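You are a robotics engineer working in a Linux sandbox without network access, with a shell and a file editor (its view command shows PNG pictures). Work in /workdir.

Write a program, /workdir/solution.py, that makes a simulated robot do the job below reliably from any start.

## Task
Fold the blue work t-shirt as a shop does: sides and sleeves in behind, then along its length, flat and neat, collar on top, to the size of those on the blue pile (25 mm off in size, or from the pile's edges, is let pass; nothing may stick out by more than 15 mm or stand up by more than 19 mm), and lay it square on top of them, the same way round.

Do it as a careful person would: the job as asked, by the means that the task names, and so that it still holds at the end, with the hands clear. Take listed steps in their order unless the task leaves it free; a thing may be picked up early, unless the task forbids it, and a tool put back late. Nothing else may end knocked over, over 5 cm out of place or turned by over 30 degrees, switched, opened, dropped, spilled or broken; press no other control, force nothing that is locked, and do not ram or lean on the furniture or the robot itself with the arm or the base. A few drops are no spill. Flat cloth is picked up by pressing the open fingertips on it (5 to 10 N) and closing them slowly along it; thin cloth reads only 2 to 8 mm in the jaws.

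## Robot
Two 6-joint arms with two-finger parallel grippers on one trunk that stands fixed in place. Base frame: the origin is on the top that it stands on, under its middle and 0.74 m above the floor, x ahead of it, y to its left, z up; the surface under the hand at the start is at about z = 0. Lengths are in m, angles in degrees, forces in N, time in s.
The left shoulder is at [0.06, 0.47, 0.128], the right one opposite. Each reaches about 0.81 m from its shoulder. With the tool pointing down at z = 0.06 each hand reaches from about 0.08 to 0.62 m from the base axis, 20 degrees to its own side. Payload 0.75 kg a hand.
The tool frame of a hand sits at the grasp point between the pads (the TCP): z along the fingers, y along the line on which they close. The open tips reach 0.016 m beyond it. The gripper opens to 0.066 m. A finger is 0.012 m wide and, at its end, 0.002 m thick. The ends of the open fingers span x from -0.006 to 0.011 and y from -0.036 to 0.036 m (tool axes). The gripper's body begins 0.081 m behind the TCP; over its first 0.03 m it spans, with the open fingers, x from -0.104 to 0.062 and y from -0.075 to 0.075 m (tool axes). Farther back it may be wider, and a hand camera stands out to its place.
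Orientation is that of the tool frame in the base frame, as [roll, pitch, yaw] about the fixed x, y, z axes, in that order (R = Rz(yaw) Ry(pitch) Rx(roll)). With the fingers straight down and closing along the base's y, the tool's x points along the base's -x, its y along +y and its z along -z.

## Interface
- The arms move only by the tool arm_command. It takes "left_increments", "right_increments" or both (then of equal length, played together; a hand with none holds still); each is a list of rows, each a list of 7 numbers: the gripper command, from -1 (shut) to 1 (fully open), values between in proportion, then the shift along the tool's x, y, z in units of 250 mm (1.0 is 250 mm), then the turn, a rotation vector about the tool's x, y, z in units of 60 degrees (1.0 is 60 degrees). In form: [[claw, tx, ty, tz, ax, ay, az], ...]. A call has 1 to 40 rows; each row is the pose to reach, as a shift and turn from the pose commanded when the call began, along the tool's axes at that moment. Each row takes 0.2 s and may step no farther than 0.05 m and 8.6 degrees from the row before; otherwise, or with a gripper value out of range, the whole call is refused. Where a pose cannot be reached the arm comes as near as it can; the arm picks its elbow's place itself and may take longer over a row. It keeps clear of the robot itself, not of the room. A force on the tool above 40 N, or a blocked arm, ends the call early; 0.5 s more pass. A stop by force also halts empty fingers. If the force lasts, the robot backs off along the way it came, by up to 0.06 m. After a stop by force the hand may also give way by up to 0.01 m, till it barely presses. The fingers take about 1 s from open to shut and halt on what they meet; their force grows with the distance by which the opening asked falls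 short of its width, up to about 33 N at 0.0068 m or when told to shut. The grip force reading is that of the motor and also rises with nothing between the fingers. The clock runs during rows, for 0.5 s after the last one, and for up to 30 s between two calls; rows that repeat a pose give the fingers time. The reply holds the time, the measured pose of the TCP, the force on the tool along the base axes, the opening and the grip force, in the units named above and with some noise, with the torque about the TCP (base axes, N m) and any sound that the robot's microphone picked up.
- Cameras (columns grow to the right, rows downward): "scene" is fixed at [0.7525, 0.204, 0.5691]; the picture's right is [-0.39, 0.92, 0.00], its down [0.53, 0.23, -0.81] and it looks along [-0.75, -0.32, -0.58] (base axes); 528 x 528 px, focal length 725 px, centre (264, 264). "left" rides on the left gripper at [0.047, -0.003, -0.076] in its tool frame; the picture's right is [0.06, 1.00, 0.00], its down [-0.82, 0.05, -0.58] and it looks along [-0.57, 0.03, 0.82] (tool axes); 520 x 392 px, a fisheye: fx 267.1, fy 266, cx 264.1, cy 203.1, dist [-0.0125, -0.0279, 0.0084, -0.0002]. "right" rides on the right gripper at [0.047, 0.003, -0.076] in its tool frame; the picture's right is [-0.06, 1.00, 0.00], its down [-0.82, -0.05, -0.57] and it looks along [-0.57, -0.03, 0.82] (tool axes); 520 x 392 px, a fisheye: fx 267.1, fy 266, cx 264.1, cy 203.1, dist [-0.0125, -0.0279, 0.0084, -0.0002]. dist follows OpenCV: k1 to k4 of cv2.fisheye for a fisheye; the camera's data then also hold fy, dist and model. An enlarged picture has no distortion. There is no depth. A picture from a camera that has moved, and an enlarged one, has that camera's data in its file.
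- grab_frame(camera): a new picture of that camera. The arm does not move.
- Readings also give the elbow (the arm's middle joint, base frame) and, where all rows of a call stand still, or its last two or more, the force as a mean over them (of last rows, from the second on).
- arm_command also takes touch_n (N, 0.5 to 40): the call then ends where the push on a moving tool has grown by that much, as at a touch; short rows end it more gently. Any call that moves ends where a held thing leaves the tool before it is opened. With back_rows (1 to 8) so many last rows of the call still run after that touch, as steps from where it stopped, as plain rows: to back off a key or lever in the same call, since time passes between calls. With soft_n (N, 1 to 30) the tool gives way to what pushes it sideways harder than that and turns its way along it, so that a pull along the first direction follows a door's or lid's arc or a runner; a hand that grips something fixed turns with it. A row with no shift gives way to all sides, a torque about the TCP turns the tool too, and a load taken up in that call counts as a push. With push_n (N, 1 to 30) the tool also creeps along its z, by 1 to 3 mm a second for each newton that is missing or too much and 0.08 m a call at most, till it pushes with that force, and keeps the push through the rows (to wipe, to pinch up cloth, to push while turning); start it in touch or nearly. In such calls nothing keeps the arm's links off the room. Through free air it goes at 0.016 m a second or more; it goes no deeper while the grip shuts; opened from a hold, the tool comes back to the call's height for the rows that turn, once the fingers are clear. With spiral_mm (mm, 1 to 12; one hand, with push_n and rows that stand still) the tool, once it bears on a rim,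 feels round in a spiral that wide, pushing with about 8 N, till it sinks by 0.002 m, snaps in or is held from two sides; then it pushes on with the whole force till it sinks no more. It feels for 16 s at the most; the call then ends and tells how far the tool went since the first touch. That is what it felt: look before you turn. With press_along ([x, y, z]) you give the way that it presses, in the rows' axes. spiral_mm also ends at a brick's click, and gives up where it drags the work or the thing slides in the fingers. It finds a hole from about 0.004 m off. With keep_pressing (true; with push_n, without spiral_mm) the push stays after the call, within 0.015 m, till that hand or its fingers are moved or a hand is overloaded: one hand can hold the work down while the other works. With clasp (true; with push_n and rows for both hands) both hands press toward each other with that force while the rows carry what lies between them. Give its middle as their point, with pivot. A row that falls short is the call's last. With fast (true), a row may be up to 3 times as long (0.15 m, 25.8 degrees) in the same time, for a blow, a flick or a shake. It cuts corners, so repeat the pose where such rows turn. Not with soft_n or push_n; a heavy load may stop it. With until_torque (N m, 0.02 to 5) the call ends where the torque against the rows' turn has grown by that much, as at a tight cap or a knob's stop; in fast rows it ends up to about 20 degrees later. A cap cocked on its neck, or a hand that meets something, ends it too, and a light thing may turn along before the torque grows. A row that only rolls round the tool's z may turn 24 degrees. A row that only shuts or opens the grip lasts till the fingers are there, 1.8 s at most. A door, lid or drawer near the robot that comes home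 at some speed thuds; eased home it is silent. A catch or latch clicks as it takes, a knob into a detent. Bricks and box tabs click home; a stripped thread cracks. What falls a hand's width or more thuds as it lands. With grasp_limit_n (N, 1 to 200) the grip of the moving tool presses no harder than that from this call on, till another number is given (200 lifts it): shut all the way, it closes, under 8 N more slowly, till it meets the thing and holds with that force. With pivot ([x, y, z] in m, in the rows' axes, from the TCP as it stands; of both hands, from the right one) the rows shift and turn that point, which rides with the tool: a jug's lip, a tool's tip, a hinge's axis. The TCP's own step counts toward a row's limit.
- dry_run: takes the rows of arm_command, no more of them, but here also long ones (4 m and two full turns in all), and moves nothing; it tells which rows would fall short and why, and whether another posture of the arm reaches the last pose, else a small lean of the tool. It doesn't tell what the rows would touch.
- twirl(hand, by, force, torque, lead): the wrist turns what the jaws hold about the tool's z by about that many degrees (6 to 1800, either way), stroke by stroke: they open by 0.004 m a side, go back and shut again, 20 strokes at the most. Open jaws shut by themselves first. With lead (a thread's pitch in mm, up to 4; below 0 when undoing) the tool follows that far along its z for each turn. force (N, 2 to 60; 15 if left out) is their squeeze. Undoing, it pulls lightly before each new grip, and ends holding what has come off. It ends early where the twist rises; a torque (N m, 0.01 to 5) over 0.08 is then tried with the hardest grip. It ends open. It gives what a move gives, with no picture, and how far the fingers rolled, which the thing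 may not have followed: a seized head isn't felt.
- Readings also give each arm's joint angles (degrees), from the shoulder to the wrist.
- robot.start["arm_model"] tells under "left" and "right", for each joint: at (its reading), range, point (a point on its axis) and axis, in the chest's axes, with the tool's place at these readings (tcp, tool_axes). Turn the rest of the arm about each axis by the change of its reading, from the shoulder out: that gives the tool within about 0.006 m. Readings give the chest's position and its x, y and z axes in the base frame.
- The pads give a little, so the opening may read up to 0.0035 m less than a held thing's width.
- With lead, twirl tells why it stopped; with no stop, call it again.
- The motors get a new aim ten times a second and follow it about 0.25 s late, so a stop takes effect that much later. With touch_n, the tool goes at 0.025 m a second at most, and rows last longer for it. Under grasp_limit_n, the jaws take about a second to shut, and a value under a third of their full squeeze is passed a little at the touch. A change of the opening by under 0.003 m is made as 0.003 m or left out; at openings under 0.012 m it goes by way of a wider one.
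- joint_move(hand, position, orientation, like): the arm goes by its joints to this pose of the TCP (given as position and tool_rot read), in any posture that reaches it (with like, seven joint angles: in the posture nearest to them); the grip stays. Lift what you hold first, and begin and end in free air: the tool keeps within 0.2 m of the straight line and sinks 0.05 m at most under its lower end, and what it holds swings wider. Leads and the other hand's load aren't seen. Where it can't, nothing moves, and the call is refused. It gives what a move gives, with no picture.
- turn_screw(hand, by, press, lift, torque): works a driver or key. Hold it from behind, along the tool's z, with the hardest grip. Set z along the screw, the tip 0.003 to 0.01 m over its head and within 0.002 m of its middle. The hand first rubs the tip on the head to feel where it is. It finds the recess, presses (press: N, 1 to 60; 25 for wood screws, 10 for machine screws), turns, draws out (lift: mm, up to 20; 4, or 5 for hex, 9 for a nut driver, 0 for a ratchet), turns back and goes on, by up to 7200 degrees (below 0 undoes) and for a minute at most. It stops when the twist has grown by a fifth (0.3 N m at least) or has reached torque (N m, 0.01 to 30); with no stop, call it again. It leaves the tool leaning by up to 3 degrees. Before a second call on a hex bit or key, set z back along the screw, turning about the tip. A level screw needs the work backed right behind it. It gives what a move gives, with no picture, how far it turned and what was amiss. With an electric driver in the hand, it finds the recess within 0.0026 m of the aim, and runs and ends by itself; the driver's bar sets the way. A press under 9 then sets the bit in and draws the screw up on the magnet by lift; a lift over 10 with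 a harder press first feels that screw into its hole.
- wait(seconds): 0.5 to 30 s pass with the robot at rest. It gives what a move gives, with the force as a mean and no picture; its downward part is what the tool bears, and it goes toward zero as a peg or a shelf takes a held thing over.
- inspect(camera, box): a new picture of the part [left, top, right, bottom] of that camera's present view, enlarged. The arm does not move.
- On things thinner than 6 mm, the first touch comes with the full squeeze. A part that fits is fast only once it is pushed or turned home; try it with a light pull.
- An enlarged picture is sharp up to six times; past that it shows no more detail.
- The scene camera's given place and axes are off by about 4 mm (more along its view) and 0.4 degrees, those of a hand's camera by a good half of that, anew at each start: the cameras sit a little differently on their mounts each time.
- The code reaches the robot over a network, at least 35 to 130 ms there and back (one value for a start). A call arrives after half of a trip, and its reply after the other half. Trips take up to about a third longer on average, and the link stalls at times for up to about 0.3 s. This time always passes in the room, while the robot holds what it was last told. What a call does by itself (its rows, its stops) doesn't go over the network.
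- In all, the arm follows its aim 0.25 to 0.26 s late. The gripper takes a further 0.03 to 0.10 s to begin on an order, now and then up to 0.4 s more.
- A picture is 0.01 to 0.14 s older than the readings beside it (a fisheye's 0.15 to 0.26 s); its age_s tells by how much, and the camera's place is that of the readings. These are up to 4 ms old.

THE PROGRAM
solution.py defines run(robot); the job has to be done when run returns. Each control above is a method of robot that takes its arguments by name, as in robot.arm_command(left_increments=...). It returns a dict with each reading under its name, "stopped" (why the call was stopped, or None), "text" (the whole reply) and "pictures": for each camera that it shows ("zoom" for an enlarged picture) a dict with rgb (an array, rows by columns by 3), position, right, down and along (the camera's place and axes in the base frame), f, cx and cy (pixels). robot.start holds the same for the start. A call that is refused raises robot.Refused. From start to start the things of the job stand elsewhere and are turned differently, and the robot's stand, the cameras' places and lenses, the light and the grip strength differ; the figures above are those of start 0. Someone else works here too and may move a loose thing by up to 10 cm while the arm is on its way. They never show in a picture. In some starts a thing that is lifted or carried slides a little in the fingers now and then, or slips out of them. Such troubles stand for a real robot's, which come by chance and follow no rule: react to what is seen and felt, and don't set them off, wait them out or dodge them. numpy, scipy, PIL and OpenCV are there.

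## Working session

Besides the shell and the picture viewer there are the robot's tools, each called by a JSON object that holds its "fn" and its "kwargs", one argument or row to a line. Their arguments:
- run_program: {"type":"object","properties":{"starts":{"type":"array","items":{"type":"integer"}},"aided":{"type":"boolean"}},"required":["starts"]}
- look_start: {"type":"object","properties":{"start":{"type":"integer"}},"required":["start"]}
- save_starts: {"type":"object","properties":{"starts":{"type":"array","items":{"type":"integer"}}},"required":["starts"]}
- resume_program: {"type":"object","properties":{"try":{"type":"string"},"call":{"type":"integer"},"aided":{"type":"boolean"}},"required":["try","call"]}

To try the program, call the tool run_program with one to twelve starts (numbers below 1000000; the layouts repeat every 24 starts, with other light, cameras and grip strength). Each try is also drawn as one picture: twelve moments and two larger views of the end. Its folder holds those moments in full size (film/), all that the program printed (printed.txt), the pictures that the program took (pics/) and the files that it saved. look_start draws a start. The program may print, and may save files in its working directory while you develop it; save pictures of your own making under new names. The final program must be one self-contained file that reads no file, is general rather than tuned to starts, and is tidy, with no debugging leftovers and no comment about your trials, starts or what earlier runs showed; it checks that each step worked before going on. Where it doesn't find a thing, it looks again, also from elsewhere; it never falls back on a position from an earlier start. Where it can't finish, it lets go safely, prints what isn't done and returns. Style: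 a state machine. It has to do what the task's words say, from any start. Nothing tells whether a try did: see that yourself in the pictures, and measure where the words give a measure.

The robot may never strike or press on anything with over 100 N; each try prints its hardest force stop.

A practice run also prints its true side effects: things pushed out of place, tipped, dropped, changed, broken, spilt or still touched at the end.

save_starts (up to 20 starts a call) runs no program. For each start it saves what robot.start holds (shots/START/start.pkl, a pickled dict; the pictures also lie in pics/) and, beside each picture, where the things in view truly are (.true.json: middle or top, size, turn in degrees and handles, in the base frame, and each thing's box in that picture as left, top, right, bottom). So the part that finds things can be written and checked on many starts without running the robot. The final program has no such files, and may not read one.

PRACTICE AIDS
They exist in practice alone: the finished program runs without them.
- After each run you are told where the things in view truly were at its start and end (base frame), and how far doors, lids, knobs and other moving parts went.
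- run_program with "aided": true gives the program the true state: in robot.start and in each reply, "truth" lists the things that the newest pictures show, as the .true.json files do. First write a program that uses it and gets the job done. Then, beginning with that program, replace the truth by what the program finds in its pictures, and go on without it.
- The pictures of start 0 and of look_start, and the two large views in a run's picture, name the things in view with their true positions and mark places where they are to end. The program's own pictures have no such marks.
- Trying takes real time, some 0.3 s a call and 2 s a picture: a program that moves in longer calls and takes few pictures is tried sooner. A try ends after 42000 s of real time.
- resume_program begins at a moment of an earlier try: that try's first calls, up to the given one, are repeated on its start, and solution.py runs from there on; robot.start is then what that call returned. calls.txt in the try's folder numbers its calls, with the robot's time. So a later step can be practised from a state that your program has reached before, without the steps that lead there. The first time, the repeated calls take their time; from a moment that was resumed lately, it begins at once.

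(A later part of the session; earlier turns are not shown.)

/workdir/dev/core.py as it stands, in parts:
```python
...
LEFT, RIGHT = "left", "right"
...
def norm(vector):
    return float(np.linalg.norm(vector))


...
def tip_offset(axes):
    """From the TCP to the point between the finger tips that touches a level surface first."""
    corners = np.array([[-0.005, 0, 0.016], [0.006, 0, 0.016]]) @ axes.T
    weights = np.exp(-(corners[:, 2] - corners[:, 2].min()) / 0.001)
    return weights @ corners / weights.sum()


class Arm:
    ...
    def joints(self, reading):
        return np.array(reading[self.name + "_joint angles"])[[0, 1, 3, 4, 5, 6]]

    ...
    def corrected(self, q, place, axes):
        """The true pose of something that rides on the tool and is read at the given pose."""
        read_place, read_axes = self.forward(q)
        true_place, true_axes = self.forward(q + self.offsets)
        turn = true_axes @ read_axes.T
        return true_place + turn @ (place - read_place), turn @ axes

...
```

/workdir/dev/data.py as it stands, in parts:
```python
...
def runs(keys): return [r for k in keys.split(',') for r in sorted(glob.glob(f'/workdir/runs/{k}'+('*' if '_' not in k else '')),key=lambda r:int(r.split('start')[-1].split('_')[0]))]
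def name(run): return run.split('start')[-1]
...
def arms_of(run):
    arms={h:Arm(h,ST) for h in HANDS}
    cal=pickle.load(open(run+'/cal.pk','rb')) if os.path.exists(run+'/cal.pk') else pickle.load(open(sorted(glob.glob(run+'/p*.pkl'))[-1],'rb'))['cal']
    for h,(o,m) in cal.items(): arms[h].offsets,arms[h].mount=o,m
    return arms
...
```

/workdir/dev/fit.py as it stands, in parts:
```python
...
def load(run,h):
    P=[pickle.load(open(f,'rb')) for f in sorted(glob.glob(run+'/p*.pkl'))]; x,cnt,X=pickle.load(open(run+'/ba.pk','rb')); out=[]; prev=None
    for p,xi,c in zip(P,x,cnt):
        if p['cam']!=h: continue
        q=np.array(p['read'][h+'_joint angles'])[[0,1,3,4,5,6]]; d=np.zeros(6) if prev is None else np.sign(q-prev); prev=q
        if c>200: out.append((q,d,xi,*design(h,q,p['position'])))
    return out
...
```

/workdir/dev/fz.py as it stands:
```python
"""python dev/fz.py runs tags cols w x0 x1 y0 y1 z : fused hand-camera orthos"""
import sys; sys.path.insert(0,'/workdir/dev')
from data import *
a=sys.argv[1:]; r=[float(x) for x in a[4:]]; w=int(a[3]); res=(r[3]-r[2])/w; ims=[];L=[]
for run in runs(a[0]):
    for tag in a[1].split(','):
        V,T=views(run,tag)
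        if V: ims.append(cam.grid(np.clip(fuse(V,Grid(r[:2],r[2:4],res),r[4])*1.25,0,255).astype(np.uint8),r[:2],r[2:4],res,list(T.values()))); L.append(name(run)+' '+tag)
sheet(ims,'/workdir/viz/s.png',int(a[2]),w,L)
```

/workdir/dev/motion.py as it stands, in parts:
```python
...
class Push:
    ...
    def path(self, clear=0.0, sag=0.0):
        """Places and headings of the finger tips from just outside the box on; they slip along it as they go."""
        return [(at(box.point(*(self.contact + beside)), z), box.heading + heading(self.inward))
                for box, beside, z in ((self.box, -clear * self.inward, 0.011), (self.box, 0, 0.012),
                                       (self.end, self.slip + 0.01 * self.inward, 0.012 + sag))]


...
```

View /workdir/viz/s.png

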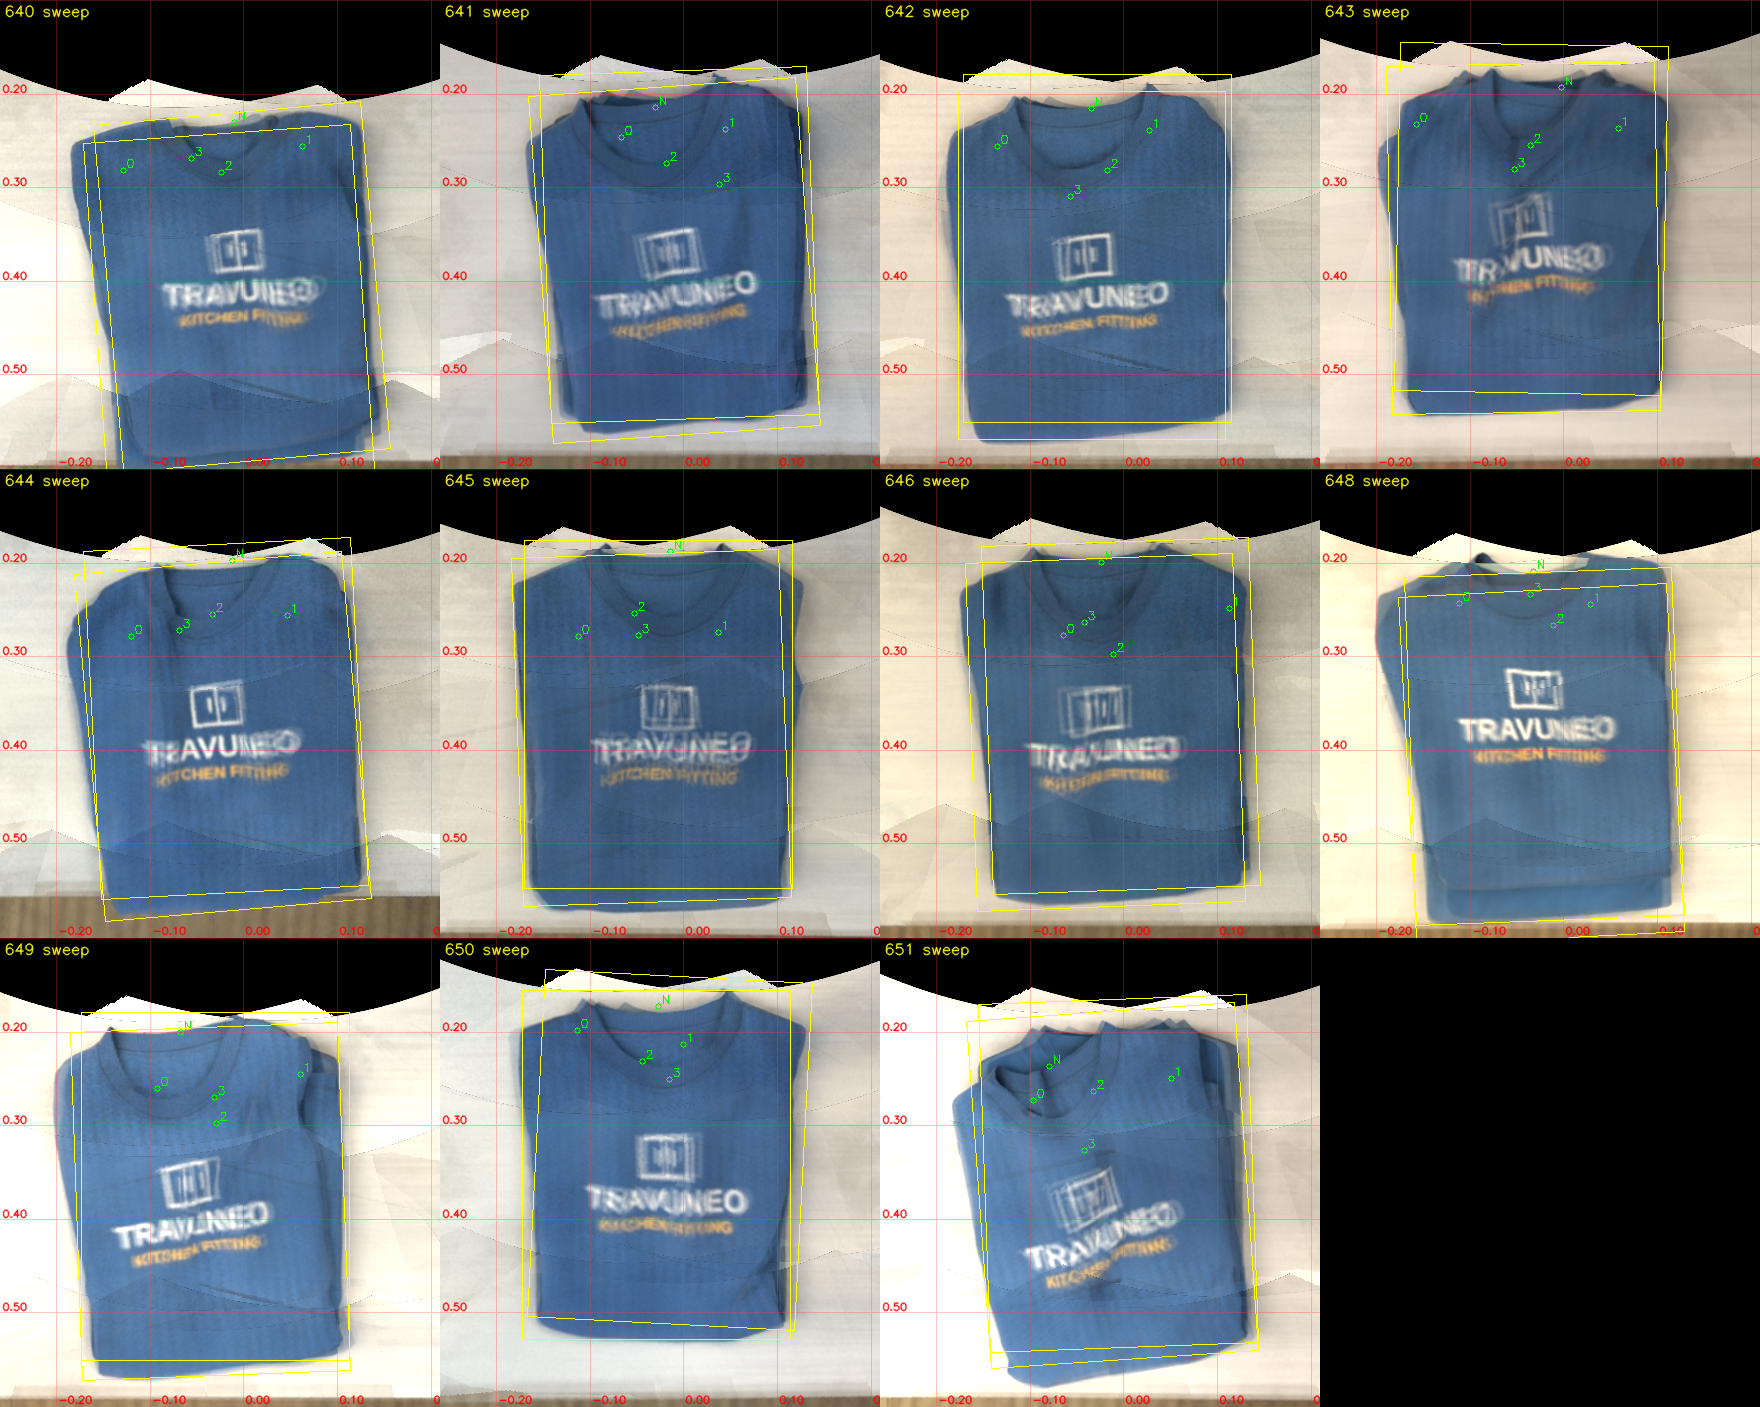

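```bash
cd /workdir
cut -c1-220 runs/034_start647/log.txt | sed -n '11,70p'
```

```text
[25 t=21.5 real=23] survey L[0.321 0.396 0.414] F[ 0  0 -6] w0.0659 R[ 0.321 -0.395  0.412] F[ 1  0 -6] w0.0659 
[28 t=26.4 real=27] survey L[0.459 0.4   0.256] F[-8  2 -5] w0.0659 R[ 0.456 -0.401  0.253] F[-8 -1 -3] w0.0659 
## pile {'centre': [0.336, 0.209], 'heading': -8.099, 'length': 0.347, 'width': 0.275} -0.816
## slide_heap
[31 t=46.8 real=128] slideheap R[ 0.489 -0.09   0.044] F[2 2 3] w0.0400 
[32 t=48.5 real=170] slideheap R[ 0.45  -0.036  0.019] F[ -6 -10   5] w0.0402 
[33 t=49.5 real=191] slideheap R[ 0.442 -0.032  0.06 ] F[ 0  0 -5] w0.0400 
[34 t=50.8 real=208] slideheap R[ 0.44  -0.031  0.218] F[ 0  0 -4] w0.0400 
[35 t=53.0 real=209] slideheap L[0.278 0.122 0.302] F[-6  9 -7] w0.0659 R[ 0.408 -0.238  0.296] F[10  7  5] w0.0659 
[38 t=55.1 real=213] slideheap L[0.221 0.063 0.303] F[-4 10 -7] w0.0659 R[ 0.463 -0.302  0.302] F[-12  -6 -10] w0.0659 
[41 t=56.6 real=215] slideheap R[ 0.345 -0.303  0.301] F[8 5 5] w0.0659 
## pick_up
   truth pickup own [[0.584, 0.009, 0.013], [0.476, -0.086, 0.002], [0.27, -0.31, 0.008], [0.382, -0.06, 0.042]] N [0.298, -0.335, 0.002] open 0.21 top 0.08 corners [[0.584, 0.009, 0.013], [0.39, 0.031, 0.001], [0.237, -
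[44 t=59.5 real=225] pickup L[ 0.474 -0.057  0.039] F[ 2 -1  3] w0.0499 R[ 0.419 -0.403  0.043] F[1 0 4] w0.0499 
[47 t=60.6 real=261] pickup L[ 0.476 -0.061  0.02 ] F[ 1 -1 11] w0.0501 R[ 0.422 -0.4    0.016] F[-1 -1 14] w0.0490 
[48 t=62.8 real=323] pickup L[ 0.481 -0.058  0.02 ] F[2 0 9] w0.0077 R[ 0.422 -0.401  0.016] F[-3  1 16] w0.0061 
[49 t=66.7 real=423] pickup L[0.298 0.222 0.07 ] F[ 4 -7  5] w0.0070 R[ 0.354 -0.258  0.286] F[-7 -5 -8] w0.0050 
[50 t=68.4 real=466] pickup L[0.298 0.222 0.071] F[1 0 0] w0.0398 
[51 t=69.3 real=490] pickup L[0.294 0.258 0.148] F[ 0  0 -4] w0.0400 
## rested
   truth rested own [[0.35, 0.237, 0.042], [0.295, 0.196, 0.08], [0.311, -0.312, 0.141], [0.188, 0.025, 0.003]] N [0.318, -0.268, 0.163] open 0.2 top 0.305 corners [[0.329, -0.313, 0.229], [0.35, 0.237, 0.042], [0.265, 0
## fetch_pile
[53 t=70.9 real=521] fetchpile L[0.34  0.181 0.305] F[-8  8 -8] w0.0659 
[55 t=72.3 real=545] fetchpile L[0.398 0.242 0.304] F[-9  6 -7] w0.0659 
## push [0.336 0.209] -8.289 [ 0.365 -0.025] 0
   truth push own [[0.35, 0.237, 0.042], [0.295, 0.196, 0.08], [0.31, -0.312, 0.141], [0.188, 0.025, 0.003]] N [0.316, -0.268, 0.163] open 0.2 top 0.305 corners [[0.329, -0.313, 0.229], [0.35, 0.237, 0.042], [0.265, 0.25
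   slabs ([0.329, 0.21, 0.029], 81.0) ([0.313, 0.21, 0.009], 79.0)
[58 t=75.0 real=596] push L[0.28  0.389 0.06 ] F[0 0 3] w0.0659 
[60 t=79.6 real=693] push L[0.297 0.118 0.017] F[-4  7  3] w0.0659 R[ 0.358 -0.402  0.408] F[ 1  1 -5] w0.0050 
[61 t=81.2 real=727] push L[0.294 0.143 0.165] F[ 0  1 -5] w0.0659 
## plan [ 0.365 -0.025] 0.922
[62 t=82.6 real=758] plan L[0.28  0.12  0.303] F[-5 10 -8] w0.0659 
[64 t=87.0 real=869] plan L[0.28  0.12  0.302] F[ 2 -2  2] w0.0659 
## spread
   truth spread own [[0.349, -0.002, 0.041], [0.303, -0.053, 0.08], [0.342, -0.481, 0.26], [0.23, -0.242, 0.001]] N [0.336, -0.435, 0.276] open 0.16 top 0.421 corners [[0.346, -0.478, 0.23], [0.359, -0.009, 0.048], [0.26
   slabs ([0.334, -0.033, 0.029], 95.0) ([0.317, -0.038, 0.009], 93.0)
[67 t=90.9 real=956] spread L[ 0.301 -0.031  0.069] F[  5 -12   0] w0.0499 
[69 t=91.9 real=979] spread L[ 0.302 -0.036  0.062] F[ 1 -1  4] w0.0499 
[70 t=97.5 real=1126] spread L[ 0.294 -0.041  0.06 ] F[ 2 -6  8] w0.0064 
[71 t=101.8 real=1248] spread L[0.539 0.249 0.562] F[-4  1 -4] w0.0045 R[ 0.554 -0.352  0.524] F[ -8  -1 -11] w0.0050 
## up
   truth up own [[0.528, 0.28, 0.527], [0.55, 0.238, 0.586], [0.539, -0.284, 0.365], [0.577, -0.057, 0.11]] N [0.568, -0.33, 0.379] open 0.15 top 0.595 corners [[0.578, -0.378, 0.444], [0.584, 0.269, 0.514], [0.529, 0.29
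[73 t=106.2 real=1347] up L[0.191 0.246 0.119] F[1 0 4] w0.0035 R[ 0.234 -0.361  0.088] F[1 1 3] w0.0050 
[74 t=108.0 real=1385] up L[0.191 0.246 0.119] F[ 0  0 -1] w0.0461 R[ 0.234 -0.361  0.088] F[ 0 -1  3] w0.0466 
[75 t=109.3 real=1404] up L[0.208 0.272 0.203] F[ 0 -1 -4] w0.0461 R[ 0.252 -0.383  0.192] F[ 0  1 -4] w0.0466 
[76 t=111.3 real=1405] up L[0.399 0.239 0.305] F[-8  7 -8] w0.0659 R[ 0.404 -0.179  0.301] F[-10 -10 -11] w0.0659 
[79 t=113.2 real=1408] up L[0.402 0.359 0.303] F[ 8 -4  6] w0.0659 R[ 0.346 -0.362  0.303] F[7 3 6] w0.0659 
[82 t=115.3 real=1411] up R[ 0.403 -0.179  0.301] F[-11 -10 -10] w0.0659 
   truth up own [[0.206, 0.308, 0.008], [0.188, 0.185, 0.001], [0.219, -0.341, 0.002], [0.534, -0.089, 0.007]] N [0.296, -0.347, 0.002] open 0.46 top 0.069 corners [[0.374, -0.331, 0.002], [0.217, 0.314, 0.002], [0.156, 
   neck found [ 0.227 -0.393] truth [ 0.316 -0.332] False
[85 t=116.9 real=1413] up L[0.459 0.3   0.307] F[-12   5 -10] w0.0659 R[ 0.403 -0.179  0.301] F[-10  -9 -10] w0.0659 
[88 t=120.0 real=1417] up L[0.344 0.18  0.3  ] F[ 8 -8  5] w0.0659 R[ 0.404 -0.178  0.3  ] F[2 2 2] w0.0659 
[91 t=121.3 real=1419] up R[ 0.347 -0.179  0.296] F[ 9 10  7] w0.0659 
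[93 t=122.8 real=1421] up L[0.285 0.24  0.344] F[ 6 -6  5] w0.0659 R[ 0.29  -0.177  0.335] F[-1  0 -6] w0.0659 
[96 t=125.2 real=1424] up L[0.4   0.361 0.346] F[-9  3 -7] w0.0659 R[ 0.402 -0.424  0.342] F[-8 -2 -8] w0.0659 
[99 t=126.8 real=1426] up R[ 0.343 -0.242  0.34 ] F[-7 -6 -9] w0.0659 
[101 t=128.9 real=1428] up R[ 0.346 -0.425  0.343] F[5 0 2] w0.0659 
[103 t=130.6 real=1431] up L[0.46  0.303 0.239] F[2 0 5] w0.0659 R[ 0.344 -0.426  0.233] F[6 1 4] w0.0659 
[106 t=132.5 real=1434] up L[0.283 0.181 0.229] F[ 6 -8  3] w0.0659 R[ 0.4   -0.244  0.232] F[-8 -6 -4] w0.0659 
[109 t=134.6 real=1436] up L[0.517 0.301 0.231] F[-13   6  -8] w0.0659 R[ 0.34  -0.061  0.229] F[ -8 -12  -8] w0.0659 
```

View /workdir/runs/034_start647/film.png

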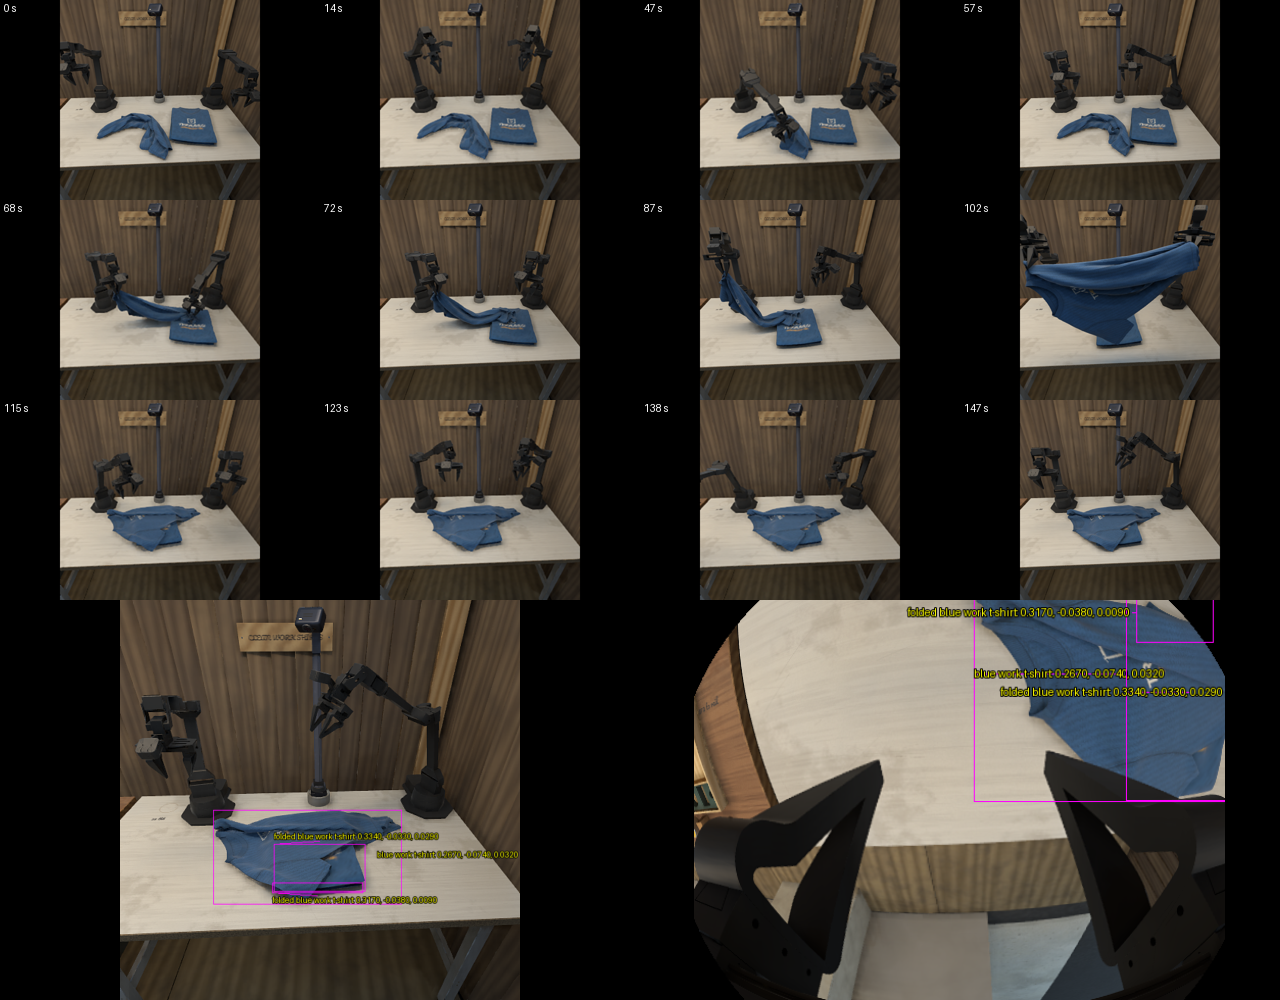

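```bash
cd /workdir && cat > dev/early.py <<'E'
import sys,re; sys.path.insert(0,'/workdir/dev')
from data import *
for key in sys.argv[1:]:
  for run in runs(key):
    try: H=pickle.load(open(run+'/hist.pkl','rb')); arms=arms_of(run)
    except Exception: continue
    L=open(run+'/log.txt').read()
    def own(tag):
        m=re.search(r'truth %s own (.*) N '%tag,L); return np.array(eval(m[1])) if m else np.full((4,3),np.nan)
    def tip(r,h):
        a=arms[h]; p,A=a.corrected(a.joints(r),np.array(r[h+'_position']),Rotation.from_euler('xyz',r[h+'_tool_rot'],degrees=True).as_matrix()); return p+tip_offset(A)
    P=[r for n,t,r in H if t=='pickup' and r['left_gripper_width']<.015]; S=[r for n,t,r in H if t=='spread' and r['left_gripper_width']<.015]
    if not P or not S: continue
    o=own('pickup'); o2=own('rested'); o3=own('spread'); o4=own('up')
    print(key,name(run),'slide' if 'slide_heap' in L else '     ','L',*['%.1f'%(r['left_gripper_width']*1e3) for r in P[-2:]],'R',*['%.1f'%(r['right_gripper_width']*1e3) for r in P[-2:]],'tip-H1',np.round((tip(P[0],LEFT)-o[1])[:2]*1e3),'rest H0-H1 %.2f'%norm(o2[0]-o2[1]),'| 2nd',*['%.1f'%(r['left_gripper_width']*1e3) for r in S],np.round((tip(S[0],LEFT)-o3[1])*1e3),'up %.0f'%(1e3*norm(tip(S[-1],LEFT)-o4[1])))
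E
python dev/early.py 027 031 033 034
```

```text
027 528       L 4.5 4.2 R 5.0 4.5 tip-H1 [-7. 15.] rest H0-H1 0.26 | 2nd 2.8 2.8 [-18.  -7.  -9.] up 12
027 530 slide L 4.2 4.2 R 4.8 4.2 tip-H1 [-15.   7.] rest H0-H1 0.19 | 2nd 3.0 3.0 [ -4. -25. -13.] up 18
027 531 slide L 3.6 3.4 R 4.4 4.3 tip-H1 [-17.   9.] rest H0-H1 0.19 | 2nd 3.9 3.9 [-11. -12. -12.] up 15
027 535       L 4.5 4.5 R 5.1 4.2 tip-H1 [-19.  10.] rest H0-H1 0.21 | 2nd 2.6 2.6 [-15.   7.   2.] up 19
027 539       L 4.6 4.4 R 4.4 4.2 tip-H1 [-25.   4.] rest H0-H1 0.26 | 2nd 1.7 1.7 [-20.  -4.   1.] up 17
027 541 slide L 5.1 2.7 R 4.7 4.3 tip-H1 [-25.   6.] rest H0-H1 0.19 | 2nd 0.0 3.9 3.5 [-31.  13.  -8.] up 17
027 554 slide L 4.2 4.2 R 7.3 6.2 tip-H1 [-14.   5.] rest H0-H1 0.17 | 2nd 4.2 3.4 [-22. -23.  -8.] up 16
027 555 slide L 4.1 3.6 R 5.2 4.8 tip-H1 [-19.  10.] rest H0-H1 0.20 | 2nd 3.6 3.4 [ -7. -13. -22.] up 28
027 563       L 4.6 4.4 R 7.1 4.1 tip-H1 [-26.   2.] rest H0-H1 0.27 | 2nd 3.9 3.5 [-51. -23.  -1.] up 24
027 578 slide L 4.2 4.1 R 5.2 5.0 tip-H1 [-15.   4.] rest H0-H1 0.18 | 2nd 5.0 5.1 [-15. -11.  -4.] up 6
027 579 slide L 3.9 3.6 R 4.4 3.9 tip-H1 [-18.  10.] rest H0-H1 0.16 | 2nd 2.1 2.1 [-13.  12. -21.] up 28
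027 587       L 4.1 4.1 R 5.0 4.2 tip-H1 [-28.   3.] rest H0-H1 0.24 | 2nd 0.0 6.9 6.4 [-19.  -1.  -1.] up 11
031 606       L 6.5 5.3 R 7.5 6.0 tip-H1 [ 1. 21.] rest H0-H1 0.25 | 2nd 3.2 3.2 [-5. -0. -9.] up 13
031 608       L 5.0 4.7 R 4.3 4.0 tip-H1 [-11.  13.] rest H0-H1 0.25 | 2nd 3.6 3.2 [-32. -17.  -9.] up 10
031 614 slide L 4.2 3.8 R 4.6 4.2 tip-H1 [-4. 18.] rest H0-H1 0.22 | 2nd 3.4 3.0 [  8. -10.   4.] up 3
031 615       L 4.4 4.2 R 4.9 4.2 tip-H1 [-14.  11.] rest H0-H1 0.21 | 2nd 2.9 2.9 [-6. -5. -1.] up 4
031 616       L 4.7 4.7 R 4.7 4.0 tip-H1 [-2. 18.] rest H0-H1 0.26 | 2nd 2.2 2.2 [-23.   5.   2.] up 7
031 617 slide L 5.3 4.9 R 6.6 5.6 tip-H1 [-14.  11.] rest H0-H1 0.17 | 2nd 3.8 3.8 [ -4. -12.  -0.] up 8
031 618       L 5.1 4.7 R 7.8 6.5 tip-H1 [-24.  -0.] rest H0-H1 0.21 | 2nd 4.4 4.0 [-39. -15.  -5.] up 18
031 619       L 4.6 4.4 R 4.8 4.4 tip-H1 [-3. 22.] rest H0-H1 0.28 | 2nd 1.8 1.8 [ 8. 10.  4.] up 10
031 620       L 4.1 3.9 R 5.1 3.9 tip-H1 [-13.   5.] rest H0-H1 0.22 | 2nd 2.1 2.1 [-32.  -8.  -8.] up 13
031 621       L 4.6 4.1 R 5.3 4.6 tip-H1 [-1.  7.] rest H0-H1 0.29 | 2nd 3.2 3.0 [-20. -16.   1.] up 10
031 622       L 4.8 4.4 R 4.8 4.1 tip-H1 [-14.   1.] rest H0-H1 0.26 | 2nd 2.4 2.4 [-19.  -2.   2.] up 20
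031 623 slide L 4.3 4.2 R 5.1 4.2 tip-H1 [ 4. 29.] rest H0-H1 0.29 | 2nd 1.6 1.6 [ 33. -12. -24.] up 15
033 624       L 4.6 4.4 R 4.6 4.2 tip-H1 [-8. 14.] rest H0-H1 0.24 | 2nd 1.3 1.3 [ -1. -16.  -6.] up 32
033 625 slide L 5.0 4.3 R 6.1 4.0 tip-H1 [-11.  15.] rest H0-H1 0.26 | 2nd 0.0 3.8 3.7 [-31.   9.   8.] up 19
033 626 slide L 4.2 4.0 R 4.5 4.2 tip-H1 [-14.   8.] rest H0-H1 0.16 | 2nd 3.4 3.2 [-26.  -1.  -4.] up 16
033 627 slide L 4.3 4.0 R 4.7 4.3 tip-H1 [-20.   8.] rest H0-H1 0.21 | 2nd 2.0 2.0 [-16.  -6. -12.] up 19
033 628       L 3.9 3.9 R 5.1 4.3 tip-H1 [-18.  -0.] rest H0-H1 0.28 | 2nd 2.3 2.3 [-13. -15.   1.] up 15
033 629       L 4.6 4.2 R 6.1 4.2 tip-H1 [-17.  -1.] rest H0-H1 0.29 | 2nd 2.3 2.3 [-25.  -8.  -3.] up 13
033 631       L 4.5 4.3 R 4.7 4.5 tip-H1 [-17.   7.] rest H0-H1 0.23 | 2nd 4.5 4.3 [-24. -14.  -6.] up 8
033 633       L 4.7 4.4 R 4.6 4.1 tip-H1 [-16.  15.] rest H0-H1 0.22 | 2nd 1.7 1.7 [-20.   3.   7.] up 12
033 634       L 4.4 4.4 R 4.4 4.1 tip-H1 [-13.   2.] rest H0-H1 0.19 | 2nd 3.3 2.6 [-15. -18.  -4.] up 17
033 635       L 4.2 4.0 R 5.1 4.5 tip-H1 [-27.   3.] rest H0-H1 0.24 | 2nd 1.1 3.5 3.4 [-44.   7.  -3.] up 37
033 636       L 4.4 4.2 R 6.4 5.5 tip-H1 [-15.   7.] rest H0-H1 0.24 | 2nd 3.5 3.3 [-42. -12.  -4.] up 39
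033 637 slide L 4.2 3.4 R 4.6 4.6 tip-H1 [-27.  11.] rest H0-H1 0.17 | 2nd 0.0 2.7 2.3 [-49.  19. -28.] up 41
034 640       L 4.8 4.8 R 6.5 3.7 tip-H1 [-3. 16.] rest H0-H1 0.31 | 2nd 1.0 4.4 4.1 [ 1. 10.  0.] up 10
034 641 slide L 4.0 4.0 R 4.0 4.0 tip-H1 [-19.   7.] rest H0-H1 0.19 | 2nd 3.6 3.6 [-26.  -4. -17.] up 37
034 642       L 6.2 5.6 R 6.0 4.2 tip-H1 [-22.   1.] rest H0-H1 0.19 | 2nd 1.9 1.9 [-25.  -9.  -6.] up 14
034 643       L 5.1 5.1 R 4.6 4.1 tip-H1 [-3. 24.] rest H0-H1 0.28 | 2nd 3.2 2.8 [-23. -21.   1.] up 16
034 644       L 4.3 4.2 R 6.3 4.0 tip-H1 [-12.   7.] rest H0-H1 0.25 | 2nd 2.3 2.0 [-25.  -5. -12.] up 12
034 645       L 4.0 3.7 R 4.7 4.3 tip-H1 [-5. -0.] rest H0-H1 0.26 | 2nd 3.0 3.0 [ -7. -11.   5.] up 20
034 646       L 3.8 3.4 R 4.6 4.2 tip-H1 [-16.   4.] rest H0-H1 0.29 | 2nd 1.1 5.7 3.0 [-8.  5. -6.] up 12
034 647 slide L 7.7 7.0 R 6.1 5.0 tip-H1 [10. 23.] rest H0-H1 0.08 | 2nd 6.4 4.5 [-10.  12. -36.] up 32
034 648       L 5.3 4.6 R 6.0 4.2 tip-H1 [-10.  17.] rest H0-H1 0.26 | 2nd 0.0 2.5 2.5 [ 40.   2. -21.] up 47
034 649 slide L 4.2 4.0 R 4.8 4.0 tip-H1 [-18.  12.] rest H0-H1 0.33 | 2nd 3.4 3.2 [-38. -19.  -6.] up 11
034 650 slide L 4.0 4.0 R 5.1 4.8 tip-H1 [-16.   3.] rest H0-H1 0.16 | 2nd 4.4 4.2 [-29.  -3.   2.] up 9
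034 651 slide L 3.6 3.3 R 6.3 4.5 tip-H1 [-16.  10.] rest H0-H1 0.23 | 2nd 4.2 3.9 [-15. -12. -12.] up 11
```

```bash
cd /workdir && for d in runs/034_* runs/033_*; do echo $(basename $d) $(grep -h '## side' $d/log.txt) $(grep -h -o "'centre': \[[^]]*\], 'heading': [-0-9.]*" $d/log.txt | tail -2); done; python dev/fz.py 034 turn 3 600 .12 .6 -.5 .3 .005; cp viz/s.png viz/a.png; python dev/fz.py 034_start640,034_start641,034_start642,034_start643,034_start648,034_start651 up 3 600 .1 .68 -.55 .4 .005
```

```text
034_start640 ## side [ 0.431 -0.292] [0.384 0.279] 'centre': [0.341, -0.255], 'heading': 90.328 'centre': [0.403, -0.01], 'heading': 5.537
034_start641 ## side [ 0.421 -0.328] [0.42 0.243] 'centre': [0.339, -0.266], 'heading': 91.155 'centre': [0.376, -0.006], 'heading': 3.262
034_start642 ## side [ 0.423 -0.361] [0.46 0.211] 'centre': [0.34, -0.269], 'heading': 89.279 'centre': [0.383, -0.031], 'heading': -0.43
034_start643 ## side [ 0.413 -0.35 ] [0.465 0.211] 'centre': [0.342, -0.268], 'heading': 90.576 'centre': [0.361, -0.029], 'heading': -0.149
034_start644 ## side [ 0.415 -0.347] [0.481 0.219] 'centre': [0.346, -0.258], 'heading': 90.749 'centre': [0.391, -0.017], 'heading': 3.895
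034_start645 ## side [ 0.409 -0.351] [0.483 0.211] 'centre': [0.345, -0.258], 'heading': 90.288 'centre': [0.378, -0.036], 'heading': 1.534
034_start646 ## side [ 0.427 -0.301] [0.389 0.251] 'centre': [0.34, -0.251], 'heading': 90.284 'centre': [0.374, -0.004], 'heading': 1.067
034_start647 'centre': [0.336, 0.209], 'heading': -8.099
034_start648 ## side [ 0.415 -0.296] [0.322 0.267] 'centre': [0.334, -0.249], 'heading': 89.307 'centre': [0.391, -0.019], 'heading': 3.133
034_start649 ## side [ 0.429 -0.357] [0.442 0.215] 'centre': [0.342, -0.26], 'heading': 89.867 'centre': [0.38, -0.031], 'heading': 1.0
034_start650 ## side [ 0.418 -0.344] [0.428 0.231] 'centre': [0.334, -0.272], 'heading': 89.194 'centre': [0.348, -0.025], 'heading': 0.335
034_start651 ## side [ 0.439 -0.337] [0.459 0.248] 'centre': [0.335, -0.259], 'heading': 90.366 'centre': [0.367, -0.007], 'heading': 3.114
033_start624 ## side [ 0.417 -0.38 ] [0.479 0.199] 'centre': [0.341, -0.27], 'heading': 89.965 'centre': [0.379, -0.033], 'heading': 1.37
033_start625 ## side [ 0.431 -0.32 ] [0.373 0.24 ] 'centre': [0.345, -0.249], 'heading': 90.952 'centre': [0.375, -0.027], 'heading': -0.191
033_start626 ## side [ 0.413 -0.35 ] [0.413 0.215] 'centre': [0.346, -0.264], 'heading': 89.899 'centre': [0.361, -0.026], 'heading': -0.43
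033_start627 ## side [ 0.422 -0.336] [0.481 0.241] 'centre': [0.338, -0.26], 'heading': 90.549 'centre': [0.359, -0.008], 'heading': 2.49
033_start628 ## side [ 0.434 -0.342] [0.474 0.241] 'centre': [0.342, -0.27], 'heading': 89.928 'centre': [0.366, -0.013], 'heading': 2.006
033_start629 ## side [ 0.428 -0.35 ] [0.47 0.215] 'centre': [0.339, -0.257], 'heading': 89.911 'centre': [0.376, -0.034], 'heading': -0.38
033_start631 ## side [ 0.4 -0.359] [0.381 0.191] 'centre': [0.34, -0.256], 'heading': 89.201 'centre': [0.337, -0.069], 'heading': 1.333
033_start633 ## side [ 0.403 -0.333] [0.491 0.227] 'centre': [0.339, -0.267], 'heading': 89.712 'centre': [0.402, -0.01], 'heading': 1.076
033_start634 ## side [ 0.422 -0.356] [0.486 0.215] 'centre': [0.341, -0.259], 'heading': 90.102 'centre': [0.382, -0.032], 'heading': 0.906
033_start635 ## side [ 0.418 -0.316] [0.376 0.257] 'centre': [0.337, -0.263], 'heading': 89.373 'centre': [0.426, -0.035], 'heading': -0.326
033_start636 ## side [ 0.442 -0.327] [0.397 0.247] 'centre': [0.335, -0.254], 'heading': 89.235 'centre': [0.395, -0.011], 'heading': 4.954
033_start637 ## side [ 0.399 -0.339] [0.401 0.233] 'centre': [0.337, -0.263], 'heading': 90.28 'centre': [0.364, -0.034], 'heading': 0.821
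```

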